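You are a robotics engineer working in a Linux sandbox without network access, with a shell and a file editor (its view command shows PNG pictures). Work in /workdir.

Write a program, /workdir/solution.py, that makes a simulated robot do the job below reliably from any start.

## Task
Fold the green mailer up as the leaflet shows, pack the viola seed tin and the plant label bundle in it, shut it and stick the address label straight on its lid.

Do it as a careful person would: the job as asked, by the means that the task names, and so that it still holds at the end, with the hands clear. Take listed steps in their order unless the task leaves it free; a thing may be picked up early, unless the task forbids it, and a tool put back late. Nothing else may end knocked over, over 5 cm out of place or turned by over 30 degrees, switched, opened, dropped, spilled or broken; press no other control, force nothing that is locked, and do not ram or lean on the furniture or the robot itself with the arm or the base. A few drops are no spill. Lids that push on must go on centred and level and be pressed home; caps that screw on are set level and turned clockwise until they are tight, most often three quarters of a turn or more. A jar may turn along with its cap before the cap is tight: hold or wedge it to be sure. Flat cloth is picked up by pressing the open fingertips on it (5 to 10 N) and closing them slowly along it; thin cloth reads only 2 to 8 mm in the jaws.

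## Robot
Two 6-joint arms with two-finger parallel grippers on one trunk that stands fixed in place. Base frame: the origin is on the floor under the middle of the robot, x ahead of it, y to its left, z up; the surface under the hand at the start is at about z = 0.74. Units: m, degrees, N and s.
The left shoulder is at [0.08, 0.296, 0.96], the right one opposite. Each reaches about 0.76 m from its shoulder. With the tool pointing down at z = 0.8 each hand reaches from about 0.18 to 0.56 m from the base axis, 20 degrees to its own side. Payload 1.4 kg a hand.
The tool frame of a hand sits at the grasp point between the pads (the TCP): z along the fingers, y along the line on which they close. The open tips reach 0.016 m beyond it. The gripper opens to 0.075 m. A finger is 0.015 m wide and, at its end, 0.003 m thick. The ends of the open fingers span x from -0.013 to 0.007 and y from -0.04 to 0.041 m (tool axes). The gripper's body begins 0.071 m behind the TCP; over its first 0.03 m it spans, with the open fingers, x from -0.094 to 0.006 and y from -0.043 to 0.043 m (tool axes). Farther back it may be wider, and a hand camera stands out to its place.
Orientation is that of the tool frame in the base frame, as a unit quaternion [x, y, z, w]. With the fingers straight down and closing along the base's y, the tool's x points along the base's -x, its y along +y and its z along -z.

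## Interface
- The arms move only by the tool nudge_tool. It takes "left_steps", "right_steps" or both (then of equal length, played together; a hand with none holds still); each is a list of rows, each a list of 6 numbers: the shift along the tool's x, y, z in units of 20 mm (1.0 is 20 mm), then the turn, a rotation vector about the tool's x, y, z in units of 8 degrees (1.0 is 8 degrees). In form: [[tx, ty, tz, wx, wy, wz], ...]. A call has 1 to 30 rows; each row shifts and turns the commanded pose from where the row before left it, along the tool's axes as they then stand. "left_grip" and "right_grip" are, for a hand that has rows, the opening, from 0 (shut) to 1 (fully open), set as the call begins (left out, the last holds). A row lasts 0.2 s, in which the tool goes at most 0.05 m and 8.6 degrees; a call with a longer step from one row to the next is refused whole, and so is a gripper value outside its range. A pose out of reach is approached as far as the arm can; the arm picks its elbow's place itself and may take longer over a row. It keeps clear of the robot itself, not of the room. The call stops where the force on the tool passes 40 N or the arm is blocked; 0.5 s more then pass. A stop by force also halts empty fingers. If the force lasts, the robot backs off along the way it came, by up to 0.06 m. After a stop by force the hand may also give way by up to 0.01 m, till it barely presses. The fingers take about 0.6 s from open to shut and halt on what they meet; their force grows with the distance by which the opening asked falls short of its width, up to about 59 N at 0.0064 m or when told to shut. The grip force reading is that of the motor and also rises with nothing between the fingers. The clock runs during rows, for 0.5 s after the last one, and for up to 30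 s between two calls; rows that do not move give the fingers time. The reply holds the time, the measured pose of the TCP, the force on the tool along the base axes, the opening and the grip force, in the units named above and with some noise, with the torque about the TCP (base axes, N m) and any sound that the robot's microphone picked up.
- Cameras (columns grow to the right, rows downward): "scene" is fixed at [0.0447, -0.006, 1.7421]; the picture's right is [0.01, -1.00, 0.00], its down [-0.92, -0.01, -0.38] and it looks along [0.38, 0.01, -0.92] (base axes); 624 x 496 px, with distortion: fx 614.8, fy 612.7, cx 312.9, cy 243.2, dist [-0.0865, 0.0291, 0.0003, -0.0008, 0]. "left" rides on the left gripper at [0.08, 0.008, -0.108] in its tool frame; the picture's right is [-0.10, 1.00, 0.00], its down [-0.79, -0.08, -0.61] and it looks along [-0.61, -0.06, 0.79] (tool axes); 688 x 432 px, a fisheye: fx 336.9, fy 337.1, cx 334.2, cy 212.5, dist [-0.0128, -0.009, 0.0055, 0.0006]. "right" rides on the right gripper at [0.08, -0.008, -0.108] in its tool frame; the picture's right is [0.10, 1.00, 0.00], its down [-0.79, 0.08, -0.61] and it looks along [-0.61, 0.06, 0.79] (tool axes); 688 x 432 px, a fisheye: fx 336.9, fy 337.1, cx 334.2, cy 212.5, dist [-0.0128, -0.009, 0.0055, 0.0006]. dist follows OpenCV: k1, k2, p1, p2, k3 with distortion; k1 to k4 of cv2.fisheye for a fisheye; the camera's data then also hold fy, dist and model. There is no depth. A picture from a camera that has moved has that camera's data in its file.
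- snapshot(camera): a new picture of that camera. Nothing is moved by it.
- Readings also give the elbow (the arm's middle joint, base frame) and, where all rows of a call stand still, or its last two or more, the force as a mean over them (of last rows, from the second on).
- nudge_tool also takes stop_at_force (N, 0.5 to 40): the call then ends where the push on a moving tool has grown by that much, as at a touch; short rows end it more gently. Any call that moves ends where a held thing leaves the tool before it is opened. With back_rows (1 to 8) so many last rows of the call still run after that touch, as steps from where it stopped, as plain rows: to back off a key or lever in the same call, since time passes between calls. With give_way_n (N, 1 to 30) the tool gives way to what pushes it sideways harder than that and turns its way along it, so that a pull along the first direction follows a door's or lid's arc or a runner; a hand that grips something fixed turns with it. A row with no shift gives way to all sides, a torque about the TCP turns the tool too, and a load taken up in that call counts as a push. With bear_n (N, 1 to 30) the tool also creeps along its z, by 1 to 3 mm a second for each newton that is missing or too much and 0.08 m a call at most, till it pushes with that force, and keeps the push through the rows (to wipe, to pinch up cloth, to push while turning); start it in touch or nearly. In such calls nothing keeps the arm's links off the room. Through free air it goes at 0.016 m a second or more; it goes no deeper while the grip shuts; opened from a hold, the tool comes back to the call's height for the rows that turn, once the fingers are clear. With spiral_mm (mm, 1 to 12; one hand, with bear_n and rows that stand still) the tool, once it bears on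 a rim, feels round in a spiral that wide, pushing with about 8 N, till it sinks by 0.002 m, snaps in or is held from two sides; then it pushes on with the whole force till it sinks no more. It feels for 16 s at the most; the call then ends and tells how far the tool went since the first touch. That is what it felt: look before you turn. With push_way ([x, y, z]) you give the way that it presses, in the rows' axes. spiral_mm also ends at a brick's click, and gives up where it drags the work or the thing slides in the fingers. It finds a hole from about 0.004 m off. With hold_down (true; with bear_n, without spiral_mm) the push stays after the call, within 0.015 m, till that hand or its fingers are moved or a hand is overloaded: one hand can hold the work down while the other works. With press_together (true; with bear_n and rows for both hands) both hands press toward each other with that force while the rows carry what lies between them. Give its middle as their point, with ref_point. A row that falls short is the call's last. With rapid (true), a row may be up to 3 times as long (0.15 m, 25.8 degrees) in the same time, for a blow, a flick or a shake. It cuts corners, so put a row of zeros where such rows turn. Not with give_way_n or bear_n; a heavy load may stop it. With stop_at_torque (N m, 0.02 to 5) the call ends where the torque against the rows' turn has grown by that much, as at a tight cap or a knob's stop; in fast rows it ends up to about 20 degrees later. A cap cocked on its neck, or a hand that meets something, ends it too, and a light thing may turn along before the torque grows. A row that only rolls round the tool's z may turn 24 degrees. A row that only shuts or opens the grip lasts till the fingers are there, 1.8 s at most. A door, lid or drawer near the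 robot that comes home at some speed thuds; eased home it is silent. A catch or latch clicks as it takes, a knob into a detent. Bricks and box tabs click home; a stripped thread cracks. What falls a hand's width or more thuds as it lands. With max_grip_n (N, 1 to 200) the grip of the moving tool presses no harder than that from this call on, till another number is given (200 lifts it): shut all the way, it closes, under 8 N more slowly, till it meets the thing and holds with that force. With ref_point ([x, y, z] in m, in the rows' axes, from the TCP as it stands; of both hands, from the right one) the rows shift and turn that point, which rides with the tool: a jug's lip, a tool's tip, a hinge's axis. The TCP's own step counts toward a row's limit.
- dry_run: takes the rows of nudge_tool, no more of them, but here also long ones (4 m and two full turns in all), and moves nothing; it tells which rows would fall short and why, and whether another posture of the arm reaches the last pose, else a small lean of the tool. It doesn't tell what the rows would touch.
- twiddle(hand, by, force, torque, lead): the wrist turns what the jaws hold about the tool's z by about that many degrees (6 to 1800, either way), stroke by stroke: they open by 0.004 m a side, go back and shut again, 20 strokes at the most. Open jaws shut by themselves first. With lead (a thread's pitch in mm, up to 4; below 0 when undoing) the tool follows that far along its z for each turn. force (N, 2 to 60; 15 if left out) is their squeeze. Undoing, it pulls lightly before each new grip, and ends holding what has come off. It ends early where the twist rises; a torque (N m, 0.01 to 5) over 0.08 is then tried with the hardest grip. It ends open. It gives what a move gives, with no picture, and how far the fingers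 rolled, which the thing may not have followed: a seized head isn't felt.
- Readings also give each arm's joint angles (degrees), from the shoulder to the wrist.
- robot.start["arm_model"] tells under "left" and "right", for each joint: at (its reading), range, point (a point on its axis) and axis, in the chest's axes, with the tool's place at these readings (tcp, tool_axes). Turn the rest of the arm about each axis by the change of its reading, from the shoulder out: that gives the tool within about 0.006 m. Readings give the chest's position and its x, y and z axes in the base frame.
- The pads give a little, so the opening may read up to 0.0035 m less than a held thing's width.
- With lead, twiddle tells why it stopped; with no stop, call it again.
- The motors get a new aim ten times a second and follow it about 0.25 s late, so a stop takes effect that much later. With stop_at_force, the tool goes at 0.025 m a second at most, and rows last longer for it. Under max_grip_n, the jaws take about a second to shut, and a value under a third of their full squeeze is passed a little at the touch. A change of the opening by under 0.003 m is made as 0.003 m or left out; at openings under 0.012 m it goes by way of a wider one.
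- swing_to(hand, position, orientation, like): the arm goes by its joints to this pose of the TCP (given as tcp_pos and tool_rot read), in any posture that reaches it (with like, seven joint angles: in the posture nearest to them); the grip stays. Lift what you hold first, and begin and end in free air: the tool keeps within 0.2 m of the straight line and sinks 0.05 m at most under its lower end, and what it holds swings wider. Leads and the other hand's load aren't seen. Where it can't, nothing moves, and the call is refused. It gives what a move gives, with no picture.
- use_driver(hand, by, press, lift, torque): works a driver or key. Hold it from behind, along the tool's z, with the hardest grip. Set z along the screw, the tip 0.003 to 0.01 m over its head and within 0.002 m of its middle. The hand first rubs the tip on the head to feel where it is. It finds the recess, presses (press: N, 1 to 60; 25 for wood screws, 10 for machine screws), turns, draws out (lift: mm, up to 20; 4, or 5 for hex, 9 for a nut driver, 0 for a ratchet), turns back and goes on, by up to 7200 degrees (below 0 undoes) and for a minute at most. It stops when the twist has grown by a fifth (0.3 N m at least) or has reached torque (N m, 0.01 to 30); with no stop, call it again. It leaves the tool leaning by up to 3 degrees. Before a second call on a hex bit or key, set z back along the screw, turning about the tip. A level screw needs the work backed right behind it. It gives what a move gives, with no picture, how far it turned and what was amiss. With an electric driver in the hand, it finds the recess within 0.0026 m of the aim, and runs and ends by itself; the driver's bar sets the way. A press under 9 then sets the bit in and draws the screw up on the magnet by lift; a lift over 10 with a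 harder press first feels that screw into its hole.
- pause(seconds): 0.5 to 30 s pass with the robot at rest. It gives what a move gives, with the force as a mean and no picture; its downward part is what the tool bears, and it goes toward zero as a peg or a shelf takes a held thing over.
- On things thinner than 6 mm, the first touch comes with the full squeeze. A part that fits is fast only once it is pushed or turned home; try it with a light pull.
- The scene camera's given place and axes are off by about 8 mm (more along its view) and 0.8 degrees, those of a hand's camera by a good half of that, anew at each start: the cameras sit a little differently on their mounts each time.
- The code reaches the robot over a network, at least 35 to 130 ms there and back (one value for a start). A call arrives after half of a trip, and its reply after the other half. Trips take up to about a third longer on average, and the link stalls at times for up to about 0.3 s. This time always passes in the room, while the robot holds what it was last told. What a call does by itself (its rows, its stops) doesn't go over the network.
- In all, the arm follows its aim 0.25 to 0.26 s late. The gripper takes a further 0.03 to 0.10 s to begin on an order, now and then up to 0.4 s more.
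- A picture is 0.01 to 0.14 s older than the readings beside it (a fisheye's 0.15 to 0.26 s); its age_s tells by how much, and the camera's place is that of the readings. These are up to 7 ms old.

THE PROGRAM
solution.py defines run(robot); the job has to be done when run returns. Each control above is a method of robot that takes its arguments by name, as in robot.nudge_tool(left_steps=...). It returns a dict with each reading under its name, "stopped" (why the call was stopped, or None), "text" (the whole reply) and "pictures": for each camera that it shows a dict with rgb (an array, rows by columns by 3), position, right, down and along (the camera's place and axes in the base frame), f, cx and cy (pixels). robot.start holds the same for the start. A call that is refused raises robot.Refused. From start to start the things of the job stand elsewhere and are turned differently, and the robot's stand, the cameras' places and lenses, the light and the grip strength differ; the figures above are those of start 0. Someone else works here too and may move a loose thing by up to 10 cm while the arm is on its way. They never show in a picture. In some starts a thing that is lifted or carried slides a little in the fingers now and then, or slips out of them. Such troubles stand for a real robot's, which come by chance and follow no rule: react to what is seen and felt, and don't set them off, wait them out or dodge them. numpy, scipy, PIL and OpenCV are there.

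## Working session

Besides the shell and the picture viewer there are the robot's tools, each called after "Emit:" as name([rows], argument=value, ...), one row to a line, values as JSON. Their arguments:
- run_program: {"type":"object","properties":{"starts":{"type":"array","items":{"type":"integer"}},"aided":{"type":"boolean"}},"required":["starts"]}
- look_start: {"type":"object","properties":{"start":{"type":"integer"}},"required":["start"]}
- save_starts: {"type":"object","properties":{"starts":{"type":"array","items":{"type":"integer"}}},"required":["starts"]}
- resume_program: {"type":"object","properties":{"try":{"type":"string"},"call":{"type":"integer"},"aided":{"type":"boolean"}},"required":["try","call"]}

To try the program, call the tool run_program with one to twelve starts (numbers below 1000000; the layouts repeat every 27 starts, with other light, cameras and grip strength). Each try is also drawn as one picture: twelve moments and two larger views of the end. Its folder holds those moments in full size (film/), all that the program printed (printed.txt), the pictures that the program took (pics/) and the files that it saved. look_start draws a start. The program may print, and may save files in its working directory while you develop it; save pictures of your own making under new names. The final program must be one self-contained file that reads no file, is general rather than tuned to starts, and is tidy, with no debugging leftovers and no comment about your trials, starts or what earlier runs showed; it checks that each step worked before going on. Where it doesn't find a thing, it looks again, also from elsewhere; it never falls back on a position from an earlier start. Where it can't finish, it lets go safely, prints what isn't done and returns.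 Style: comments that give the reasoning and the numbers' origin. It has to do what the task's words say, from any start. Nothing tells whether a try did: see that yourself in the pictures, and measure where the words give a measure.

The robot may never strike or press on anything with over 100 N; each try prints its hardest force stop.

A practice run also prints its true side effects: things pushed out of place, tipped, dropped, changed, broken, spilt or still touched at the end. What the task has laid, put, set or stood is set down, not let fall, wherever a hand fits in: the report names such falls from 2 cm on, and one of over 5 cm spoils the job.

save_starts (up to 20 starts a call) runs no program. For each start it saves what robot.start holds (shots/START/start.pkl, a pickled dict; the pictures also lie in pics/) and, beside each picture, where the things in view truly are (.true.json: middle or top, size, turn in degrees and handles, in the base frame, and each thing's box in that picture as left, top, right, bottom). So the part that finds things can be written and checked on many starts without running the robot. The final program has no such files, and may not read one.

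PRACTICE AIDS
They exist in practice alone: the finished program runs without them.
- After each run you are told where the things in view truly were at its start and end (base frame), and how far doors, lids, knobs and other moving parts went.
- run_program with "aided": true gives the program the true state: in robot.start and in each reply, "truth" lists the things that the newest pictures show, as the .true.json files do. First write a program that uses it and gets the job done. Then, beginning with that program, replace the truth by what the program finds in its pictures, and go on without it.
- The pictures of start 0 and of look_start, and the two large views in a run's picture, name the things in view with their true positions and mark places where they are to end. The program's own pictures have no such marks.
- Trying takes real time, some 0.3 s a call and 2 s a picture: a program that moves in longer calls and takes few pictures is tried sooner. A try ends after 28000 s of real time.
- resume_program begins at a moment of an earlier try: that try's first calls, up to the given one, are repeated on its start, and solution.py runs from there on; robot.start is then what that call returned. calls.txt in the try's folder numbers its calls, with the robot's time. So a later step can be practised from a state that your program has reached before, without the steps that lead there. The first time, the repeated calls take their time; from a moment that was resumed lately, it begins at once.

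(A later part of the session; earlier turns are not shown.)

```bash
cd /workdir && cat src/8_pack.py src/5_watch.py src/6_survey.py
```

```text
# ---------------------------------------------------------------------------- packing and shutting

# The fingers thicken to 15 mm at the rim's height and the upright lid leaves the wrist little
# room. So the tin goes to the back with the hand leaning away from the lid, and the bundle before it.
BERTHS = {TIN: (vec(15, -10, 0), 14), BUNDLE: (vec(-25, -5, 0), -3)}
GRIP_HEIGHT = 7  # of the fingertips above the thing's underside
LANE = 265  # the v at which a hand, turned any way, passes the lid's wing

Grip = namedtuple('Grip', 'thing frame pitch turn')


class Packer(Folder):
    """From the finished tray to the shut box."""

    def __init__(self, robot):
        super().__init__(robot)
        self.grip = None

    def grip_for(self, thing, frame):
        """The most nearly upright grip across a thing that is in reach and clear of the mailer."""
        arm, card = self.left, self.mailer.dots()
        options = []
        for pitch, roll, flip in grid((0, 10, 20, 35), (0, -12, 12, -24, 24), (0, 180)):
            turn = about(Z, flip) @ about(X, roll) @ leaning(pitch, 0)
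            q = arm.joints_at(To(GRIP_HEIGHT * Z, turn), frame)
            centres, radii = arm.balls(q)
            room = (np.minimum(norm(centres[:, None] - card).min(1), self.room.clearance(centres)) - radii).min()
            room = min(room, arm.chest_room(chest_guards(*arm.told_pose(q))))
            spare = min(leeway(q).min(), leeway(arm.joints_at(To(-85 * turn[:, 2], turn), frame)).min() + 8)
            cost = pitch + 1.2 * abs(roll) + 5 * max(0, 14 - spare) + 3 * max(0, 15 - room) - spare / 10
            options.append((cost, Grip(thing, frame, pitch, turn)))
        return min(options, key=lambda option: option[0])[1]

    def by_the_lane(self, end, turn, height):
        """A way for the left hand round the lid's wing; it turns while it is well clear."""
        start = self.at(self.left)
        if norm((end - start)[:2]) < 40 and norm(rotvec_of(self.mailer.frame[1] @ turn @ self.left.aim[1].T)) < 0.5:
            return []
        return [To(vec(start[0], max(start[1], LANE), height)), To(vec(end[0], max(end[1], LANE), height), turn)]

    def holding(self):
        """The pads give a little, so the opening reads up to 3.5 mm short."""
        return self.grip is not None and abs(self.left.gap + 1 - self.grip.thing.width) < 4

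    def pick(self, thing):
        arm, gap, grips = self.left, min(OPEN, thing.width + 22), []

        def approach(frame):
            grips.append(self.grip_for(thing, frame))
            origin, axes = self.mailer.frame
            turn = axes.T @ frame[1] @ grips[-1].turn
            above = (frame[0] - origin) @ axes + GRIP_HEIGHT * Z - 90 * turn[:, 2]
            self.go(arm, *self.by_the_lane(above, turn, 105), To(above, turn), gap=gap, stride=35, still=1)

        frame = self.hover(thing, approach)
        grip = grips[-1]._replace(frame=frame)
        # With a sideways lean, one open finger hangs lower than the other.
        low = max(GRIP_HEIGHT, 2 + gap / 2 * abs(grip.turn[2, 1]))
        self.go(arm, To(low * Z - 25 * grip.turn[:, 2], grip.turn), To(low * Z, rows=4), frame=frame, still=1)
        self.go(arm, To(GRIP_HEIGHT * Z, rows=3), frame=frame, gap=0, squeeze=25, still=4)
        self.mark('gripped')
        self.grip = grip
        self.check(self.holding(), f'the jaws missed the {thing.name}')

    def stow(self, thing, pitch):
        """It is carried just high enough to pass over what lies about, and lifted beside the tray."""
        arm, (berth, lean) = self.left, BERTHS[thing]
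        turn = about(Y, -lean) @ leaning(0, -pitch, -90)
        # The lower edge of the tilted thing meets the floor first.
        seat = berth + (THICKNESS + GRIP_HEIGHT + thing.width / 2 * abs(np.sin(np.radians(lean)))) * Z
        above, beside = seat + 72 * about(Y, -lean) @ Z, vec(-10, 195, 44)
        start = self.at(arm)
        if start[1] > 110 or start[0] > 60:
            self.go(arm, To(vec(*start[:2], max(start[2], 44))), *self.by_the_lane(beside, turn, 44), To(beside, turn), stride=25)
            self.go(arm, To(beside + 41 * Z))
        self.go(arm, To(above, turn), stride=25, still=1)
        self.mark('above')
        self.go(arm, To(0.2 * above + 0.8 * seat), To(seat - 1 * Z, rows=4), stride=10, still=1)
        self.mark('seated')
        self.check(self.holding(), f'the {thing.name} slipped from the jaws')
        self.go(arm, gap=thing.width + 5.5, still=3)
        self.grip = None
        if thing is TIN:  # it now lies under the rear finger, and the front one can push it home
            self.go(arm, To(vec(-4, berth[1], 13), rows=4), tip=finger(-21), gap=42, still=1)
            self.mark('pushed')
            self.go(arm, To(vec(-10, berth[1], 16)), tip=finger(-21))
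        self.go(arm, To(above + 15 * Z), stride=12, still=1)

    def pack(self, thing):
        arm = self.left
        if not self.holding():
            self.place_for(Packer.stow, [(thing, 10)], reaching_in=True)
            self.pick(thing)
        self.stow(thing, self.grip.pitch)
        origin, axes = self.mailer.frame
        sighting = locate(thing, self.picture(arm.name), origin + axes @ BERTHS[thing][0], 35, THICKNESS)
        self.mark(f'score {sighting.score:.2f} {(sighting.frame[0] - origin) @ axes}')
        self.go(arm, To(vec(-20, 150, 110)))
        self.ready(arm)
        self.look()
        self.check(sighting.score > 0.4, f'the {thing.name} does not show in the tray')
        self.loose.remove(thing)
        del self.room.places[thing]

    def fold_tuck(self, arm, farthest=145):
        """Pinched from the side and rolled over its crease; a push would only shut the lid."""
        self.hold_side(self.other(arm))
        now, approach = self.angles(arm), unit(vec(0.02, 1, 0.25))

        def on_tuck(angle, away=0):
            angles = dict(back=now['back'], lid=now['lid'], tuck=angle)
            point, turn = jaws_on('tuck', TUCK_U + 33, 55, approach, -1, **angles)
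            # Beyond a right angle, a push on the flap no longer bends the lid.
            return To(point + away * approach, turn, np.interp(angle, (85, 115), (0, 7)) * facing('tuck', **angles))

        halfway = To(vec(20, 180, 230), pointing(-unit(vec(0, 1, 1.2)), -X))
        # The wrist's roll ends short of an unfolded flap, so the jaws begin 20 degrees on.
        first = max(20, now['tuck'])
        self.go(arm, halfway, on_tuck(now['tuck'], 60)._replace(turn=on_tuck(first).turn), gap=44, stride=30)
        self.go(arm, To(on_tuck(now['tuck']).point), stride=12, still=1)
        self.pinch(arm, 40, on_tuck(first)._replace(rows=4))
        self.expect(arm, lid=4, tuck=70)
        self.go(arm, *[on_tuck(a) for a in np.linspace(first, farthest, 14)[1:]], still=1)
        self.hold_still(arm, 15)
        self.go(arm, *[on_tuck(a) for a in np.linspace(farthest, 0.58 * farthest, 7)[1:]])
        self.go(arm, To(rows=2), on_tuck(0.58 * farthest, 60), gap=26)
        self.go(arm, halfway._replace(point=vec(0, 200, 190)), READY, stride=30)
        self.leave_side(self.other(arm))
        self.confirm(arm, tuck=52)

    def fold_wing(self, arm):
        self.hold_side(self.other(arm))
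        now = self.angles(arm)

        def behind(angle, share=1.0, off=4):
            # The lid gives some degrees under the push.
            angles = dict(back=now['back'], lid=now['lid'] + 4 * share * np.cos(np.radians(angle)), wing=angle)
            return To(spot('wing', 166, WING_V + 40, -off, **angles), leaning(np.interp(angle, (0, 150), (-5, 38)), -50),
                      4 * share * facing('wing', **angles))

        start, clear = behind(min(0, now['wing']), 0, 16), behind(85, 0, 20).point
        self.go(arm, To(vec(10, 200, 140), start.turn), To(start.point + vec(0, 45, 30)), start, gap=0)
        self.expect(arm, wing=98)
        self.go(arm, *[behind(a) for a in np.linspace(8, 158, 16)], still=1)
        self.mark('wing')
        self.wait(15)
        self.go(arm, *[behind(a, (a - 90) / 70) for a in np.linspace(158, 90, 5)], To(clear, push=0), To(clear + vec(-10, 70, 30)),
                READY)
        self.leave_side(self.other(arm))
        self.confirm(arm, wing=82)

    def tuck_in(self, arm):
        """The flap only clears the front wall when bent beyond 106 degrees. One fingertip presses on
        it and so brings the lid down; the other then comes on the lid, and the fork holds the corner bent."""
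        now = self.angles(arm)

        def on_tuck(lid, tuck, lean, force=0, off=0, rows=2):
            return To(spot('tuck', TUCK_U + 25, 10, -off, back=now['back'], lid=max(lid, now['lid']), tuck=tuck),
                      leaning(lean, -10, -90), -force * Z, rows)

        def front(gap):
            return vec(3, -gap / 2 - 1, 16)

        lid, tuck = now['lid'], now['tuck']
        self.go(arm, To(vec(0, 170, 220), leaning(6, -10, -90)), on_tuck(lid, tuck, 6, 0, 35, None), on_tuck(lid, tuck, 6, 0, 8),
                tip=front(40), gap=40, stride=30)
        self.expect(arm, lid=74, tuck=101)
        self.go(arm, on_tuck(lid, tuck, 6), on_tuck(lid, max(tuck, 88), 6, 3), on_tuck(lid + 2, 100, 6, 6),
                on_tuck(lid + 7, 108, 6, 8.5), tip=front(40), still=1)
        self.mark('press')
        self.go(arm, *[on_tuck(max(a, lid + 10), *rest) for a, *rest in ((20, 108, 6, 7), (32, 103, 6, 5), (43, 100, 8, 4))],
                tip=front(40), still=1)
        self.mark('43')
        self.go(arm, on_tuck(48, 120, 17, 3.5, rows=3), tip=front(28), gap=28, still=2)
        self.mark('fork')
        self.go(arm, on_tuck(60, 120, 26, 3, rows=3), tip=front(28), still=1)
        self.mark('60')
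        self.go(arm, on_tuck(74, 118, 34, 3, rows=3), tip=front(28), still=1)
        self.mark('in')
        self.go(arm, To(self.at(arm) + vec(-3, 0, 8), push=0, rows=3), gap=55, still=1)
        self.go(arm, To(self.aimed_at(arm) + vec(-10, 0, 70)), READY)
        self.confirm(arm, lid=64)

    def press_lid(self, arm):
        """The flap's friction on the front wall then keeps it shut."""
        def on_lid(lid, force=0, off=0, rows=None):
            return To(spot('lid', TUCK_U - 20, 10, -off, back=90, lid=lid), leaning(8, -5), -force * Z, rows)

        lid = self.angles(arm)['lid'] + self.angles(arm)['back'] - 90
        self.go(arm, on_lid(lid, off=50), on_lid(lid, off=8), gap=0)
        self.expect(arm, lid=91, tuck=88)
        self.go(arm, on_lid(90, 3, rows=6), on_lid(90, 10, rows=3), still=1)
        self.mark('pressed')
        self.wait(10)
        self.go(arm, on_lid(90), on_lid(90, off=60), READY)
        self.confirm(arm, lid=86)

    def shut(self, arm):
        if self.angles(arm)['lid'] < 64:
            self.tuck_in(arm)
        self.press_lid(arm)
        self.lock(arm, wing=90, wing_r=90, tuck=88)


# ---------------------------------------------------------------------------- following the mailer

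def misfit(mailer, pictures, reach):
    """Counts the edge points farther than about reach from the model, and the model's points on background."""
    total, dots = 0.0, mailer.dots()
    for picture in pictures:
        match = match_edges(mailer, picture, picture.eye, picture.axes)
        squares = (match.gap / np.where(match.firm, reach, 0.6 * reach)) ** 2
        total += np.where(match.firm, 1, 0.4) @ (squares / (1 + squares)) + 2 * picture.lookup(picture.background, dots).sum()
    return total


def explained(mailer, pictures):
    """The share of the outline in all pictures that the model accounts for."""
    matches = [match_edges(mailer, picture, picture.eye, picture.axes) for picture in pictures]
    hits = np.concatenate([(abs(m.gap) < 3 + m.depth / 250)[m.firm] for m in matches])
    return hits.sum() / max(len(hits), 60)


def refit(before, pictures, expected, locked, unsure=False):
    """Creases just worked on may be anywhere from where they were to beyond where they are
    expected, and after a mishap any crease may be anywhere. They are scanned through that span,
    and then everything is polished together."""
    if unsure:
        expected = {**before.angles, **expected}
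    if before.angles['back'] > 45:  # the upright lid sways at any touch, and its end is far out
        expected = {'lid': before.angles['lid'], **expected}
    doubts = {crease: 20 if crease in expected else 4 for crease in CREASES if crease not in locked}
    spans = {crease: (0, 90) if unsure else sorted((before.angles[crease], expected[crease]))
             for crease in doubts if crease in expected}

    def cost(mailer, reach):
        return misfit(mailer, pictures, reach) + sum(abs(mailer.angles[c] - expected[c]) for c in spans) / 10

    def scan(mailer, reach):
        for crease, (low, high) in spans.items():
            tries = [mailer.with_angles(**{crease: angle}) for angle in np.arange(low - 15, high + 25, 6)]
            mailer = min([mailer] + tries, key=lambda m: cost(m, reach))
        return mailer

    def polish(mailer, reaches):
        mailer = fit_mailer(mailer, pictures, (20, 20, 10), doubts, (0.8, 0.2), reaches).mailer
        # Seen edge-on, a wall could lean inward by any amount, but it never rests beyond upright.
        return mailer.with_angles(**{wall: min(mailer.angles[wall], 92) for wall in ('front', 'back')})

    starts = [before.with_angles(**expected), before][:1 + (len(spans) > 1)]
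    rough = [polish(scan(start, 7), (16, 10, 7)) for start in starts]
    return polish(scan(min(rough, key=lambda m: cost(m, 4)), 3.5), (7, 5, 3, 2))


class Watcher(Rig):
    """Keeps the mailer's pose and crease angles up to date."""

    def __init__(self, robot):
        super().__init__(robot)
        self.locked = set()  # creases that can no longer move, or no longer be seen
        self.expected = {}  # creases worked on since the last look, and where they should be now

    def angles(self, arm):
        """The crease angles, with this arm's side under the left side's names."""
        return {name: self.mailer.angles[arm.own(name)] for name in CREASES if not name.endswith('_r')}

    def lock(self, arm, **angles):
        angles = {arm.own(name): angle for name, angle in angles.items()}
        self.mailer = self.mailer.with_angles(**angles)
        self.locked = self.locked | set(angles)

    def expect(self, arm, **angles):
        self.expected = {**self.expected, **{arm.own(name): angle for name, angle in angles.items()}}

    def look(self, *more, unsure=False):
        """Refit the mailer to new pictures. An arm that pushes bends unread, so its camera is left out."""
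        self.pictures = [self.picture(camera) for camera in ['scene'] + [a.name for a in self.arms if not a.push.any()]]
        self.mailer, self.expected = self.track(self.pictures + list(more), self.expected, unsure), {}

    def confirm(self, arm, *more, **least):
        """Look, and make sure that these creases are folded at least so far."""
        self.look(*more)
        for name, angle in least.items():
            self.check(self.angles(arm)[name] >= angle, f'the crease {arm.own(name)} is at {self.angles(arm)[name]:.0f} degrees')

    def track(self, pictures, expected, unsure):
        mailer = refit(self.mailer, pictures, expected, self.locked, unsure)
        if explained(mailer, pictures) < 0.7:  # it may have been moved: up to 10 cm, and turned
            poses = self.mailer.pose + grid(*[np.arange(-132, 133, 12)] * 2, np.arange(-36, 37, 6))
            moved = Mailer(search_pose(self.mailer.with_angles(**expected), pictures, poses)[0].pose, self.mailer.angles)
            mailer = min(mailer, refit(moved, pictures, expected, self.locked), key=lambda m: misfit(m, pictures, 4))
        return mailer


# ---------------------------------------------------------------------------- the rest of the table

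# patches are the rectangles that one sees from above, outermost first, with their colours. sure
# is the correlation that a clear view of the thing passes and nothing else on the table reaches.
Thing = namedtuple('Thing', 'name length width height sure patches')
TIN = Thing('viola seed tin', 85, 55, 17, 0.66, (
    (105, 75, (0.75, 0.75, 0.78)), (86, 56, (0.65, 0.55, 1.15)), (77, 47, (1.8, 1.85, 1.95)), (66, 24, (1.45, 1.45, 1.65))))
BUNDLE = Thing('plant label bundle', 120, 22, 16, 0.7, (
    (140, 46, (0.85, 0.85, 0.85)), (112, 23, (1.6, 1.5, 1.28)), (43, 23, (1.3, 1.05, 0.6))))
LABEL = Thing('address label', 85, 60, 75, 0.8, ((105, 100, (0.4, 0.45, 0.55)), (85, 60, (1.5, 1.6, 1.8))))
# Brightness, then two colour differences. These count for more, since shadows leave them alone.
OPPONENTS = np.array([[1, 1, 1], [5, 0, -5], [4, -8, 4]], np.float32).T

Sighting = namedtuple('Sighting', 'score frame')


def ticks(span, step):
    count = int(span / step / 2)
    return step * np.arange(-count, count + 1)


def template(thing, step):
    along, across = (ticks(side, step) for side in thing.patches[0][:2])
    image = np.zeros((len(along), len(across), 3)) + thing.patches[0][2]
    for length, width, colour in thing.patches[1:]:
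        cover = np.outer(*(np.clip((side / 2 - abs(t)) / step + 0.5, 0, 1) for side, t in ((length, along), (width, across))))
        image += cover[..., None] * (colour - image)
    return image.astype(np.float32) @ OPPONENTS


def locate(thing, picture, centre, reach, rise=0):
    """The level thing near centre that looks most like it, by correlation from coarse to fine."""
    colours, yaw, z = picture.rgb @ OPPONENTS, 0, TABLE_Z + thing.height + rise
    for step, reach, turns in ((3, reach, ticks(180, 8)), (1, 6, ticks(12, 2)), (0.5, 2, ticks(3, 0.3))):
        model, found = template(thing, step), []
        along, across = (ticks(side + 2 * reach, step) for side in thing.patches[0][:2])
        flat = grid(along, across, [0]).reshape(len(along), len(across), 3)
        for turn in yaw + turns:
            origin, axes = flat_frame(*centre[:2], turn, z)
            points = origin + flat @ axes.T
            view = cv2.remap(colours, picture.pixels(points).astype(np.float32), None, cv2.INTER_LINEAR)
            scores = np.nan_to_num(cv2.matchTemplate(view, model, cv2.TM_CCOEFF_NORMED))
            row, column = np.unravel_index(scores.argmax(), scores.shape)
            found.append((scores.max(), turn, points[row + len(model) // 2, column + model.shape[1] // 2]))
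        score, yaw, centre = max(found, key=lambda f: f[0])
    return Sighting(score, flat_frame(*centre[:2], (yaw + 90) % 180 - 90, z - thing.height))


class Room:
    """A map of the table: its edge, and what stands on it in three classes of height."""

    STEP = 5
    CELLS = np.stack(np.meshgrid(np.arange(110, 820, STEP), np.arange(-620, 620, STEP), TABLE_Z, indexing='ij'), -1)[:, :, 0]

    def __init__(self, pictures):
        """The pictures show the flat blank, which counts as bare table."""
        self.times_bare = sum(self.shown(picture, picture.table | picture.mailer) for picture in pictures)
        bare = ndimage.binary_opening(sum(self.shown(picture, picture.table) for picture in pictures) >= 2, iterations=4)
        hull = cv2.convexHull(cv2.findNonZero(bare.astype(np.uint8)))
        self.top = cv2.fillConvexPoly(np.zeros(bare.shape, np.uint8), hull, 1) > 0
        self.outside = self.distances(self.top)
        self.places, self.obstacles = {}, {}

    def shown(self, picture, mask):
        """The cells that show within a mask, slivers aside."""
        return picture.lookup(cv2.morphologyEx(mask.astype(np.uint8), cv2.MORPH_OPEN, np.ones((7, 7))), self.CELLS).astype(int)

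    def distances(self, inside):
        """From that region to each cell; negative within."""
        if not inside.any():
            return np.full(inside.shape, 1000.0)
        return self.STEP * (ndimage.distance_transform_edt(~inside) - ndimage.distance_transform_edt(inside) - 0.5 + inside)

    def under(self, thing, length, width, shift=0):
        if thing not in self.places:
            return np.zeros_like(self.top)
        origin, axes = self.places[thing]
        return (abs((self.CELLS - origin) @ axes - shift * X)[..., :2] < (length / 2, width / 2)).all(-1)

    def update(self, pictures):
        self.times_bare += sum(self.shown(picture, picture.table) for picture in pictures)
        covered = ndimage.binary_opening((self.times_bare < 2) & (self.outside < -10), iterations=2)
        feeder = self.distances(self.under(LABEL, 130, 122, 37))  # it stands behind and under the label
        low = covered | self.under(TIN, TIN.length, TIN.width) | self.under(BUNDLE, BUNDLE.length, BUNDLE.width)
        # The table shows again behind what lies flat, but not behind a standing leaflet.
        tall = ndimage.binary_propagation(self.CELLS[..., 0] > 780, mask=covered & (feeder > 35)) & covered
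        self.obstacles = {25: self.distances(low), LABEL.height: feeder, 400: self.distances(tall)}

    def lookup(self, field, points):
        cells = np.rint((points[..., :2] - self.CELLS[0, 0, :2]) / self.STEP).astype(int)
        return field[np.clip(cells[..., 0], 0, len(field) - 1), np.clip(cells[..., 1], 0, field.shape[1] - 1)]

    def clearance(self, points, credit=0):
        """From each point to the nearest obstacle. All but the low ones may be credited with more."""
        fields = self.lookup(np.stack(list(self.obstacles.values()), -1), points)
        heights = np.array(list(self.obstacles))
        return (np.maximum(fields, points[..., 2:] - TABLE_Z - heights + credit) + credit * (heights > 25)).min(-1)


class Surveyor(Watcher):
    """Knows where the loose things lie."""

    def __init__(self, robot):
        super().__init__(robot)
        self.room, self.pictures = None, []
        self.loose = [TIN, BUNDLE, LABEL]

    def hand_for(self, thing):
        return self.right if thing is LABEL else self.left

    def notice(self, thing, pictures, reach=None):
        """Note where the thing is, from the first picture that shows it: within reach of where it
        was, or else anywhere on its hand's side of the table."""
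        centre = self.room.places[thing][0] if reach else self.hand_for(thing).mirror @ vec(430, 270, 0)
        for picture in pictures:
            if picture.arm in (None, self.hand_for(thing)):
                sighting = locate(thing, picture, centre, reach or 330)
                if sighting.score > thing.sure:
                    self.room.places[thing] = sighting.frame
                    return True
        return False

    def search(self, thing):
        """Look from one place after another, high enough to pass over the open lid's wings."""
        arm = self.hand_for(thing)
        for x, y in ((260, 340), (420, 330), (500, 420), (330, 480), (480, 270), (260, 200)):
            self.go(arm, To(vec(x, y, 200), leaning(25 * (x > 400), 0)), frame=flat_frame(0, 0, 0), gap=OPEN, stride=35, still=1)
            if self.notice(thing, [self.picture(arm.name), self.picture('scene')]):
                return
        raise Trouble(f'the {thing.name} was not found')

    def survey(self):
        pictures = self.calibrate()
        self.room, self.pictures = Room(pictures), pictures[-1:]
        for thing in self.loose:
            if not self.notice(thing, sorted(pictures[::-1], key=lambda picture: picture.fisheye)[:10]):
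                self.search(thing)
                self.park(self.hand_for(thing))
        self.room.update(self.pictures)

    def hover(self, thing, approach):
        """Bring the hand over the thing and look again just before touching it: it may have been moved."""
        arm = self.hand_for(thing)
        for _ in range(4):
            origin, axes = self.room.places[thing]
            approach((origin, axes))
            if not self.notice(thing, [self.picture(arm.name)], 140):
                self.search(thing)
            elif norm(self.room.places[thing][0] - origin) < 15 and abs(self.room.places[thing][1][:, 0] @ axes[:, 1]) < 0.17:
                new = self.room.places[thing]
                return new[0], new[1] @ about(Z, 180 * (new[1][:, 0] @ axes[:, 0] < 0))
        raise Trouble(f'the {thing.name} could not be made out from close by')
```

Emit:
run_program(starts=[0,1,2,3,4,5], aided=true)

```text
start 0: the program ran to its end; ended at 333 s after 167 calls; force stops 0; side effects: sp box left side is still touched; picture: runs/098_start0/film.png
truly, at the start (base frame, m): green mailer middle [0.262, 0.03, 0.741], turned -84.0 degrees; viola seed tin middle [0.348, 0.322, 0.748], turned -77.0 degrees; green mailer inside top [0.266, 0.03, 0.743], turned -84.0 degrees; plant label bundle middle [0.457, 0.369, 0.748], turned -151.0 degrees; address label middle [0.477, -0.25, 0.815], turned -65.0 degrees; green mailer right outer wall middle [0.276, -0.094, 0.741], turned to -0.0 degrees (shut 90.0, open 0.0); green mailer right back ear middle [0.357, -0.074, 0.741], turned to 0.0 degrees (shut 90.0, open 0.0); green mailer back wall middle [0.346, 0.039, 0.741], turned to -0.0 degrees (shut 90.0, open 0.0); green mailer right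 wall top middle [0.279, -0.127, 0.741], turned to 0.0 degrees (shut 90.0, open 0.0); green mailer left back ear middle [0.332, 0.151, 0.741], turned to 0.0 degrees (shut 90.0, open 0.0); green mailer right front ear middle [0.192, -0.092, 0.741], turned to -0.0 degrees (shut 90.0, open 0.0); green mailer front wall middle [0.179, 0.02, 0.741], turned to 0.0 degrees (shut 90.0, open 0.0); green mailer left lid wing middle [0.417, 0.151, 0.741], turned to 0.0 degrees (shut 90.0, open 0.0); green mailer left inner wall middle [0.242, 0.22, 0.741], turned to 0.0 degrees (shut 90.0, open 0.0); green mailer right inner wall middle [0.283, -0.16, 0.741], turned to 0.0 degrees (shut 90.0, open 0.0); green mailer left wall top middle [0.245, 0.186, 0.741], turned to 0.0 degrees (shut 90.0, open 0.0)
truly, at the end (base frame, m): green mailer middle [0.4, 0.05, 0.741], turned -99.0 degrees; viola seed tin middle [0.348, 0.322, 0.748], turned -77.0 degrees; green mailer inside top [0.404, 0.05, 0.743], turned -99.0 degrees; plant label bundle middle [0.457, 0.369, 0.748], turned -151.0 degrees; address label middle [0.477, -0.25, 0.815], turned -65.0 degrees; green mailer left wall top middle [0.425, 0.206, 0.741], turned to 1.0 degrees (shut 90.0, open 0.0); green mailer right lid wing middle [0.528, -0.075, 0.808], turned to -1.6 degrees (shut 90.0, open 0.0); green mailer left outer wall middle [0.419, 0.173, 0.741], turned to -0.1 degrees (shut 90.0, open 0.0); green mailer left inner wall middle [0.43, 0.239, 0.742], turned to -0.0 degrees (shut 90.0, open 0.0); green mailer left back ear middle [0.494, 0.151, 0.759], turned to 0.1 degrees (shut 90.0, open 0.0); green mailer right back ear middle [0.459, -0.074, 0.759], turned to 0.2 degrees (shut 90.0, open 0.0); green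 mailer left front ear middle [0.336, 0.175, 0.742], turned to 1.0 degrees (shut 90.0, open 0.0); green mailer lid middle [0.543, 0.028, 0.808], turned to -1.3 degrees (shut 90.0, open 0.0); green mailer tuck flap middle [0.606, 0.018, 0.854], turned to 0.0 degrees (shut 90.0, open 0.0); green mailer back wall middle [0.477, 0.038, 0.76], turned to 36.9 degrees (shut 90.0, open 0.0); green mailer left lid wing middle [0.553, 0.129, 0.818], turned to 29.8 degrees (shut 90.0, open 0.0)
truly, parts that move: green mailer right outer wall turns from 90 (shut) to 0 (open) degrees: -0 at the start, -0 to 0.3 on the way, 0 at the end; green mailer right back ear turns from 90 (shut) to 0 (open) degrees: 0 at the start, 0 to 0.3 on the way, 0.2 at the end; green mailer back wall turns from 90 (shut) to 0 (open) degrees: -0 at the start, -0 to 93.6 on the way, 36.9 at the end; green mailer right wall top turns from 90 (shut) to 0 (open) degrees: 0 at the start, 0 to 0.5 on the way, 0.5 at the end; green mailer left back ear turns from 90 (shut) to 0 (open) degrees: 0 at the start, 0 to 0.1 on the way, 0.1 at the end; green mailer right front ear turns from 90 (shut) to 0 (open) degrees: -0 at the start, -0 to 0.3 on the way, 0.3 at the end; green mailer front wall turns from 90 (shut) to 0 (open) degrees: 0 at the start, 0 to 0.1 on the way, 0.1 at the end; green mailer left lid wing turns from 90 (shut) to 0 (open) degrees: 0 at the start, 0 to 90 on the way, 29.8 at the end
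114 While trying to fold the back wall: the right jaws shut on 0.0 mm.
144 While trying to fold the back wall: the right jaws shut on 0.0 mm.
167 While trying to fold the back wall: the right jaws shut on 0.0 mm.

start 1: the program ran to its end; ended at 311 s after 161 calls; force stops 0; side effects: sp box right side is still touched; picture: runs/098_start1/film.png
truly, at the start (base frame, m): green mailer middle [0.343, -0.104, 0.741], turned -105.0 degrees; viola seed tin middle [0.35, 0.261, 0.748], turned -95.0 degrees; green mailer inside top [0.347, -0.105, 0.743], turned -105.0 degrees; plant label bundle middle [0.423, 0.219, 0.748], turned -75.0 degrees; address label middle [0.309, -0.447, 0.815], turned -121.0 degrees; green mailer left front ear middle [0.293, 0.027, 0.741], turned to -0.0 degrees (shut 90.0, open 0.0); green mailer left outer wall middle [0.375, 0.016, 0.741], turned to -0.0 degrees (shut 90.0, open 0.0); green mailer left wall top middle [0.384, 0.049, 0.741], turned to 0.0 degrees (shut 90.0, open 0.0); green mailer left inner wall middle [0.393, 0.081, 0.741], turned to 0.0 degrees (shut 90.0, open 0.0); green mailer front wall middle [0.263, -0.083, 0.741], turned to 0.0 degrees (shut 90.0, open 0.0); green mailer right outer wall middle [0.312, -0.224, 0.741], turned to -0.0 degrees (shut 90.0, open 0.0); green mailer right wall top middle [0.303, -0.257, 0.741], turned to 0.0 degrees (shut 90.0, open 0.0); green mailer right inner wall middle [0.294, -0.289, 0.741], turned to 0.0 degrees (shut 90.0, open 0.0); green mailer right back ear middle [0.394, -0.235, 0.741], turned to 0.0 degrees (shut 90.0, open 0.0); green mailer right front ear middle [0.234, -0.192, 0.741], turned to -0.0 degrees (shut 90.0, open 0.0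); green mailer left back ear middle [0.452, -0.016, 0.741], turned to 0.0 degrees (shut 90.0, open 0.0)
truly, at the end (base frame, m): green mailer middle [0.412, -0.125, 0.741], turned -70.0 degrees; viola seed tin middle [0.35, 0.261, 0.748], turned -95.0 degrees; green mailer inside top [0.416, -0.124, 0.743], turned -70.0 degrees; plant label bundle middle [0.423, 0.219, 0.748], turned -75.0 degrees; address label middle [0.309, -0.447, 0.815], turned -121.0 degrees; green mailer right wall top middle [0.466, -0.274, 0.741], turned to 1.0 degrees (shut 90.0, open 0.0); green mailer left lid wing middle [0.514, 0.022, 0.808], turned to -1.6 degrees (shut 90.0, open 0.0); green mailer right outer wall middle [0.454, -0.242, 0.741], turned to -0.1 degrees (shut 90.0, open 0.0); green mailer right inner wall middle [0.477, -0.305, 0.742], turned to 0.0 degrees (shut 90.0, open 0.0); green mailer right back ear middle [0.523, -0.206, 0.759], turned to 0.1 degrees (shut 90.0, open 0.0); green mailer right front ear middle [0.373, -0.26, 0.742], turned to 0.0 degrees (shut 90.0, open 0.0); green mailer left back ear middle [0.446, 0.007, 0.759], turned to 0.2 degrees (shut 90.0, open 0.0); green mailer lid middle [0.548, -0.077, 0.809], turned to -1.1 degrees (shut 90.0, open 0.0); green mailer tuck flap middle [0.608, -0.055, 0.855], turned to 0.0 degrees (shut 90.0, open 0.0); green mailer back wall middle [0.486, -0.099, 0.76], turned to 36.9 degrees (shut 90.0, open 0.0); green mailer right lid wing middle [0.577, -0.174, 0.818], turned to 29.3 degrees (shut 90.0, open 0.0)
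truly, parts that move: green mailer left front ear turns from 90 (shut) to 0 (open) degrees: -0 at the start, -0 to 0.4 on the way, 0.4 at the end; green mailer left outer wall turns from 90 (shut) to 0 (open) degrees: -0 at the start, -0 to 0.6 on the way, -0 at the end; green mailer left wall top turns from 90 (shut) to 0 (open) degrees: 0 at the start, 0 to 0.5 on the way, 0.4 at the end; green mailer left inner wall turns from 90 (shut) to 0 (open) degrees: 0 at the start, 0 to 0 on the way, -0 at the end; green mailer front wall turns from 90 (shut) to 0 (open) degrees: 0 at the start, 0 to 0.1 on the way, 0.1 at the end; green mailer right outer wall turns from 90 (shut) to 0 (open) degrees: -0 at the start, -0.1 to -0 on the way, -0.1 at the end; green mailer right wall top turns from 90 (shut) to 0 (open) degrees: 0 at the start, 0 to 1 on the way, 1 at the end; green mailer right inner wall turns from 90 (shut) to 0 (open) degrees: 0 at the start, 0 to 0 on the way, 0 at the end
108 While trying to fold the back wall: the left jaws shut on 0.0 mm.
138 While trying to fold the back wall: the left jaws shut on 0.0 mm.
161 While trying to fold the back wall: the left jaws shut on 0.0 mm.

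start 2: the program ran to its end; ended at 835 s after 425 calls; force stops 0; side effects: sp box left side is still touched; sp box left inner is still touched; picture: runs/098_start2/film.png
truly, at the start (base frame, m): green mailer middle [0.365, -0.032, 0.741], turned -77.0 degrees; viola seed tin middle [0.429, 0.368, 0.748], turned -160.0 degrees; green mailer inside top [0.369, -0.031, 0.743], turned -77.0 degrees; plant label bundle middle [0.458, 0.235, 0.748], turned 170.0 degrees; address label middle [0.461, -0.362, 0.815], turned -71.0 degrees; green mailer right front ear middle [0.311, -0.161, 0.741], turned to -0.0 degrees (shut 90.0, open 0.0); green mailer front wall middle [0.284, -0.051, 0.741], turned to 0.0 degrees (shut 90.0, open 0.0); green mailer right outer wall middle [0.394, -0.152, 0.741], turned to -0.0 degrees (shut 90.0, open 0.0); green mailer right wall top middle [0.402, -0.185, 0.741], turned to 0.0 degrees (shut 90.0, open 0.0); green mailer right inner wall middle [0.409, -0.218, 0.741], turned to 0.0 degrees (shut 90.0, open 0.0); green mailer right back ear middle [0.472, -0.123, 0.741], turned to 0.0 degrees (shut 90.0, open 0.0); green mailer back wall middle [0.447, -0.012, 0.741], turned to -0.0 degrees (shut 90.0, open 0.0); green mailer left inner wall middle [0.321, 0.154, 0.741], turned to 0.0 degrees (shut 90.0, open 0.0); green mailer left wall top middle [0.329, 0.122, 0.741], turned to 0.0 degrees (shut 90.0, open 0.0); green mailer left front ear middle [0.259, 0.06, 0.741], turned to -0.0 degrees (shut 90.0, open 0.0); green mailer left outer wall middle [0.337, 0.089, 0.741], turned to -0.0 degrees (shut 90.0, open 0.0)
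truly, at the end (base frame, m): green mailer middle [0.398, 0.104, 0.741], turned -86.0 degrees; viola seed tin middle [0.429, 0.368, 0.748], turned -160.0 degrees; green mailer inside top [0.402, 0.105, 0.743], turned -86.0 degrees; plant label bundle middle [0.458, 0.235, 0.748], turned 170.0 degrees; address label middle [0.461, -0.362, 0.815], turned -71.0 degrees; green mailer left inner wall middle [0.393, 0.191, 0.773], turned to 98.3 degrees (shut 90.0, open 0.0); green mailer left outer wall middle [0.393, 0.197, 0.772], turned to 90.3 degrees (shut 90.0, open 0.0); green mailer left wall top middle [0.393, 0.194, 0.803], turned to 82.2 degrees (shut 90.0, open 0.0); green mailer right wall top middle [0.408, -0.046, 0.762], turned to 91.0 degrees (shut 90.0, open 0.0); green mailer right inner wall middle [0.407, -0.034, 0.792], turned to 6.0 degrees (shut 90.0, open 0.0); green mailer right outer wall middle [0.406, -0.018, 0.75], turned to 16.0 degrees (shut 90.0, open 0.0); green mailer front wall middle [0.344, 0.101, 0.772], turned to 88.4 degrees (shut 90.0, open 0.0); green mailer left lid wing middle [0.442, 0.212, 0.854], turned to -3.7 degrees (shut 90.0, open 0.0); green mailer right front ear middle [0.373, 0.015, 0.771], turned to 95.2 degrees (shut 90.0, open 0.0); green mailer back wall middle [0.453, 0.108, 0.772], turned to 88.4 degrees (shut 90.0, open 0.0); green mailer right back ear middle [0.435, 0.02, 0.771], turned to 98.6 degrees (shut 90.0, open 0.0)
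truly, parts that move: green mailer right front ear turns from 90 (shut) to 0 (open) degrees: -0 at the start, -26.7 to 159.4 on the way, 95.2 at the end; green mailer front wall turns from 90 (shut) to 0 (open) degrees: 0 at the start, 0 to 145.9 on the way, 88.4 at the end; green mailer right outer wall turns from 90 (shut) to 0 (open) degrees: -0 at the start, -0.4 to 48.1 on the way, 16 at the end; green mailer right wall top turns from 90 (shut) to 0 (open) degrees: 0 at the start, 0 to 159.3 on the way, 91 at the end; green mailer right inner wall turns from 90 (shut) to 0 (open) degrees: 0 at the start, 0 to 18.1 on the way, 6 at the end; green mailer right back ear turns from 90 (shut) to 0 (open) degrees: 0 at the start, -26 to 164.7 on the way, 98.6 at the end; green mailer back wall turns from 90 (shut) to 0 (open) degrees: -0 at the start, -0 to 94.1 on the way, 88.4 at the end; green mailer left inner wall turns from 90 (shut) to 0 (open) degrees: 0 at the start, -0.5 to 110.4 on the way, 98.3 at the end
375 While trying to fold the other side wall: the right wall sprang open again.
399 While trying to fold the other side wall: the right jaws shut on 0.0 mm.
425 While trying to fold the other side wall: the right jaws shut on 0.7 mm.

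start 3: the program ran to its end; ended at 911 s after 431 calls; force stops 0; side effects: sp box right side is still touched; sp box right front ear is still touched; picture: runs/098_start3/film.png
truly, at the start (base frame, m): green mailer middle [0.267, 0.081, 0.741], turned -82.0 degrees; viola seed tin middle [0.291, 0.385, 0.748], turned -10.0 degrees; green mailer inside top [0.271, 0.081, 0.743], turned -82.0 degrees; plant label bundle middle [0.489, 0.293, 0.748], turned 153.0 degrees; address label middle [0.411, -0.241, 0.815], turned -102.0 degrees; green mailer right outer wall middle [0.285, -0.042, 0.741], turned to -0.0 degrees (shut 90.0, open 0.0); green mailer right wall top middle [0.29, -0.075, 0.741], turned to 0.0 degrees (shut 90.0, open 0.0); green mailer right front ear middle [0.201, -0.043, 0.741], turned to -0.0 degrees (shut 90.0, open 0.0); green mailer right back ear middle [0.365, -0.02, 0.741], turned to 0.0 degrees (shut 90.0, open 0.0); green mailer right inner wall middle [0.294, -0.108, 0.741], turned to 0.0 degrees (shut 90.0, open 0.0); green mailer left back ear middle [0.333, 0.205, 0.741], turned to 0.0 degrees (shut 90.0, open 0.0); green mailer left inner wall middle [0.24, 0.27, 0.741], turned to 0.0 degrees (shut 90.0, open 0.0); green mailer front wall middle [0.184, 0.069, 0.741], turned to 0.0 degrees (shut 90.0, open 0.0); green mailer left lid wing middle [0.418, 0.208, 0.741], turned to 0.0 degrees (shut 90.0, open 0.0); green mailer left wall top middle [0.245, 0.237, 0.741], turned to 0.0 degrees (shut 90.0, open 0.0); green mailer back wall middle [0.351, 0.093, 0.741], turned to -0.0 degrees (shut 90.0, open 0.0)
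truly, at the end (base frame, m): green mailer middle [0.368, 0.048, 0.741], turned -72.0 degrees; viola seed tin middle [0.291, 0.385, 0.748], turned -10.0 degrees; green mailer inside top [0.372, 0.049, 0.743], turned -72.0 degrees; plant label bundle middle [0.489, 0.294, 0.748], turned 153.0 degrees; address label middle [0.411, -0.241, 0.815], turned -102.0 degrees; green mailer right outer wall middle [0.407, -0.07, 0.741], turned to -0.1 degrees (shut 90.0, open 0.0); green mailer right front ear middle [0.364, -0.043, 0.772], turned to 103.9 degrees (shut 90.0, open 0.0); green mailer right back ear middle [0.431, -0.023, 0.775], turned to 98.6 degrees (shut 90.0, open 0.0); green mailer right wall top middle [0.418, -0.102, 0.741], turned to 1.1 degrees (shut 90.0, open 0.0); green mailer right inner wall middle [0.429, -0.134, 0.743], turned to 1.1 degrees (shut 90.0, open 0.0); green mailer left lid wing middle [0.394, 0.163, 0.854], turned to 29.3 degrees (shut 90.0, open 0.0); green mailer left wall top middle [0.326, 0.173, 0.793], turned to 33.7 degrees (shut 90.0, open 0.0); green mailer right lid wing middle [0.475, -0.026, 0.852], turned to -13.2 degrees (shut 90.0, open 0.0); green mailer left inner wall middle [0.335, 0.148, 0.809], turned to 68.2 degrees (shut 90.0, open 0.0); green mailer front wall middle [0.316, 0.03, 0.772], turned to 86.8 degrees (shut 90.0, open 0.0); green mailer back wall middle [0.425, 0.067, 0.771], turned to 77.3 degrees (shut 90.0, open 0.0)
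truly, parts that move: green mailer right outer wall turns from 90 (shut) to 0 (open) degrees: -0 at the start, -0.3 to 10.4 on the way, -0.1 at the end; green mailer right wall top turns from 90 (shut) to 0 (open) degrees: 0 at the start, 0 to 9.4 on the way, 1.1 at the end; green mailer right front ear turns from 90 (shut) to 0 (open) degrees: -0 at the start, -31.7 to 155.8 on the way, 103.9 at the end; green mailer right back ear turns from 90 (shut) to 0 (open) degrees: 0 at the start, -27 to 164.3 on the way, 98.6 at the end; green mailer right inner wall turns from 90 (shut) to 0 (open) degrees: 0 at the start, -0.1 to 1.1 on the way, 1.1 at the end; green mailer left back ear turns from 90 (shut) to 0 (open) degrees: 0 at the start, -27 to 157.5 on the way, 87.5 at the end; green mailer left inner wall turns from 90 (shut) to 0 (open) degrees: 0 at the start, -0.3 to 125 on the way, 68.2 at the end; green mailer front wall turns from 90 (shut) to 0 (open) degrees: 0 at the start, 0 to 147.8 on the way, 86.8 at the end
142 While trying to fold the front wall: a move stopped in row 6 (left hand): the arm was blocked (hand on something outside).
379 While trying to fold one side wall: the left wall sprang open again.
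431 While trying to fold one side wall: the left wall sprang open again.

start 4: the program ran to its end; ended at 873 s after 462 calls; force stops 0; side effects: sp tin is still touched; picture: runs/098_start4/film.png
truly, at the start (base frame, m): green mailer middle [0.444, -0.137, 0.741], turned -96.0 degrees; viola seed tin middle [0.356, 0.216, 0.748], turned -117.0 degrees; green mailer inside top [0.448, -0.138, 0.743], turned -96.0 degrees; plant label bundle middle [0.564, 0.184, 0.748], turned 107.0 degrees; address label middle [0.381, -0.437, 0.815], turned -118.0 degrees; green mailer right front ear middle [0.35, -0.241, 0.741], turned to -0.0 degrees (shut 90.0, open 0.0); green mailer left front ear middle [0.375, -0.016, 0.741], turned to -0.0 degrees (shut 90.0, open 0.0); green mailer right outer wall middle [0.431, -0.261, 0.741], turned to -0.0 degrees (shut 90.0, open 0.0); green mailer front wall middle [0.361, -0.128, 0.741], turned to 0.0 degrees (shut 90.0, open 0.0); green mailer right wall top middle [0.427, -0.294, 0.741], turned to 0.0 degrees (shut 90.0, open 0.0); green mailer right inner wall middle [0.424, -0.327, 0.741], turned to 0.0 degrees (shut 90.0, open 0.0); green mailer left wall top middle [0.462, 0.02, 0.741], turned to 0.0 degrees (shut 90.0, open 0.0); green mailer left inner wall middle [0.465, 0.053, 0.741], turned to 0.0 degrees (shut 90.0, open 0.0); green mailer left outer wall middle [0.458, -0.014, 0.741], turned to -0.0 degrees (shut 90.0, open 0.0); green mailer right back ear middle [0.514, -0.259, 0.741], turned to 0.0 degrees (shut 90.0, open 0.0); label feeder middle [0.417, -0.456, 0.777], turned -118.0 degrees
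truly, at the end (base frame, m): green mailer middle [0.411, -0.036, 0.741], turned -79.0 degrees; viola seed tin middle [0.417, -0.045, 0.803], turned 101.0 degrees; green mailer inside top [0.415, -0.035, 0.743], turned -79.0 degrees; plant label bundle middle [0.586, 0.185, 0.748], turned 113.0 degrees; address label middle [0.381, -0.437, 0.815], turned -118.0 degrees; green mailer lid middle [0.458, -0.026, 0.854], turned to 7.3 degrees (shut 90.0, open 0.0); green mailer back wall middle [0.464, -0.025, 0.772], turned to 89.3 degrees (shut 90.0, open 0.0); green mailer front wall middle [0.358, -0.046, 0.772], turned to 89.2 degrees (shut 90.0, open 0.0); green mailer right wall top middle [0.429, -0.124, 0.803], turned to 80.8 degrees (shut 90.0, open 0.0); green mailer right lid wing middle [0.48, -0.128, 0.855], turned to -4.2 degrees (shut 90.0, open 0.0); green mailer right inner wall middle [0.428, -0.12, 0.774], turned to 98.5 degrees (shut 90.0, open 0.0); green mailer left wall top middle [0.393, 0.053, 0.803], turned to 84.8 degrees (shut 90.0, open 0.0); green mailer right outer wall middle [0.429, -0.127, 0.772], turned to 89.6 degrees (shut 90.0, open 0.0); green mailer left inner wall middle [0.394, 0.049, 0.773], turned to 94.5 degrees (shut 90.0, open 0.0); green mailer left outer wall middle [0.393, 0.056, 0.772], turned to 89.6 degrees (shut 90.0, open 0.0); green mailer left front ear middle [0.364, 0.047, 0.771], turned to 89.5 degrees (shut 90.0, open 0.0)
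truly, parts that move: green mailer right front ear turns from 90 (shut) to 0 (open) degrees: -0 at the start, -30.7 to 160.2 on the way, 89.5 at the end; green mailer left front ear turns from 90 (shut) to 0 (open) degrees: -0 at the start, -31.1 to 161.2 on the way, 89.5 at the end; green mailer right outer wall turns from 90 (shut) to 0 (open) degrees: -0 at the start, -9.7 to 90.6 on the way, 89.6 at the end; green mailer front wall turns from 90 (shut) to 0 (open) degrees: 0 at the start, 0 to 147.7 on the way, 89.2 at the end; green mailer right wall top turns from 90 (shut) to 0 (open) degrees: 0 at the start, -0.3 to 99 on the way, 80.8 at the end; green mailer right inner wall turns from 90 (shut) to 0 (open) degrees: 0 at the start, -0.4 to 105.4 on the way, 98.5 at the end; green mailer left wall top turns from 90 (shut) to 0 (open) degrees: 0 at the start, 0 to 98.2 on the way, 84.8 at the end; green mailer left inner wall turns from 90 (shut) to 0 (open) degrees: 0 at the start, 0 to 110.1 on the way, 94.5 at the end
179 While trying to fold the front wall: a move stopped in row 2 (left hand): the arm was blocked (hand on something outside).
458 While trying to pack the seed tin: a move fell short.
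462 While backing off: a move fell short.

start 5: the program ran to its end; ended at 855 s after 423 calls; force stops 3, the hardest at 44 N; side effects: sp box right side is still touched; sp box right inner is still touched; sp box left roll is still touched; sp box left inner is still touched; picture: runs/098_start5/film.png
truly, at the start (base frame, m): green mailer middle [0.411, 0.044, 0.741], turned -111.0 degrees; viola seed tin middle [0.37, 0.423, 0.748], turned -71.0 degrees; green mailer inside top [0.415, 0.043, 0.743], turned -111.0 degrees; plant label bundle middle [0.398, 0.319, 0.748], turned -26.0 degrees; address label middle [0.598, -0.278, 0.815], turned -110.0 degrees; green mailer right front ear middle [0.293, -0.031, 0.741], turned to -0.0 degrees (shut 90.0, open 0.0); green mailer right outer wall middle [0.366, -0.071, 0.741], turned to -0.0 degrees (shut 90.0, open 0.0); green mailer right wall top middle [0.353, -0.103, 0.741], turned to 0.0 degrees (shut 90.0, open 0.0); green mailer right inner wall middle [0.341, -0.134, 0.741], turned to 0.0 degrees (shut 90.0, open 0.0); green mailer left front ear middle [0.376, 0.18, 0.741], turned to -0.0 degrees (shut 90.0, open 0.0); green mailer front wall middle [0.333, 0.075, 0.741], turned to 0.0 degrees (shut 90.0, open 0.0); green mailer right back ear middle [0.446, -0.092, 0.741], turned to 0.0 degrees (shut 90.0, open 0.0); green mailer left wall top middle [0.469, 0.191, 0.741], turned to 0.0 degrees (shut 90.0, open 0.0); green mailer left outer wall middle [0.456, 0.159, 0.741], turned to -0.0 degrees (shut 90.0, open 0.0); green mailer left inner wall middle [0.481, 0.222, 0.741], turned to 0.0 degrees (shut 90.0, open 0.0); green mailer back wall middle [0.489, 0.013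, 0.741], turned to -0.0 degrees (shut 90.0, open 0.0)
truly, at the end (base frame, m): green mailer middle [0.424, -0.03, 0.743], turned -104.0 degrees; viola seed tin middle [0.37, 0.423, 0.748], turned -71.0 degrees; green mailer inside top [0.428, -0.031, 0.744], turned -104.0 degrees; plant label bundle middle [0.398, 0.319, 0.748], turned -26.0 degrees; address label middle [0.598, -0.278, 0.815], turned -110.0 degrees; green mailer right front ear middle [0.372, -0.11, 0.772], turned to 89.5 degrees (shut 90.0, open 0.0); green mailer left wall top middle [0.446, 0.059, 0.806], turned to 28.6 degrees (shut 90.0, open 0.0); green mailer left inner wall middle [0.442, 0.044, 0.836], turned to -2.4 degrees (shut 90.0, open 0.0); green mailer right inner wall middle [0.402, -0.114, 0.775], turned to 96.8 degrees (shut 90.0, open 0.0); green mailer right outer wall middle [0.401, -0.121, 0.774], turned to 89.9 degrees (shut 90.0, open 0.0); green mailer right wall top middle [0.401, -0.117, 0.804], turned to 83.7 degrees (shut 90.0, open 0.0); green mailer left outer wall middle [0.446, 0.06, 0.773], turned to 90.1 degrees (shut 90.0, open 0.0); green mailer right back ear middle [0.432, -0.125, 0.774], turned to 89.5 degrees (shut 90.0, open 0.0); green mailer left back ear middle [0.475, 0.047, 0.773], turned to 95.5 degrees (shut 90.0, open 0.0); green mailer left front ear middle [0.415, 0.063, 0.772], turned to 93.3 degrees (shut 90.0, open 0.0); green mailer left lid wing middle [0.486, 0.019, 0.857], turned to 148.3 degrees (shut 90.0, open 0.0)
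truly, parts that move: green mailer right front ear turns from 90 (shut) to 0 (open) degrees: -0 at the start, -30.7 to 157 on the way, 89.5 at the end; green mailer right outer wall turns from 90 (shut) to 0 (open) degrees: -0 at the start, -12.2 to 90.5 on the way, 89.9 at the end; green mailer right wall top turns from 90 (shut) to 0 (open) degrees: 0 at the start, -0.1 to 89 on the way, 83.7 at the end; green mailer right inner wall turns from 90 (shut) to 0 (open) degrees: 0 at the start, -0.1 to 108.1 on the way, 96.8 at the end; green mailer left front ear turns from 90 (shut) to 0 (open) degrees: -0 at the start, -31.5 to 155.9 on the way, 93.3 at the end; green mailer front wall turns from 90 (shut) to 0 (open) degrees: 0 at the start, 0 to 147.8 on the way, 88.4 at the end; green mailer right back ear turns from 90 (shut) to 0 (open) degrees: 0 at the start, -27.8 to 166.3 on the way, 89.5 at the end; green mailer left wall top turns from 90 (shut) to 0 (open) degrees: 0 at the start, 0 to 35 on the way, 28.6 at the end
355 While trying to fold the other side wall: a move stopped in row 3 (left hand): the force on the tool passed its limit at 41 N (the readings are from after the stop).
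389 While trying to fold the other side wall: a move stopped in row 3 (left hand): the force on the tool passed its limit at 44 N (the readings are from after the stop).
423 While trying to fold the other side wall: a move stopped in row 3 (left hand): the force on the tool passed its limit at 42 N (the readings are from after the stop).
```

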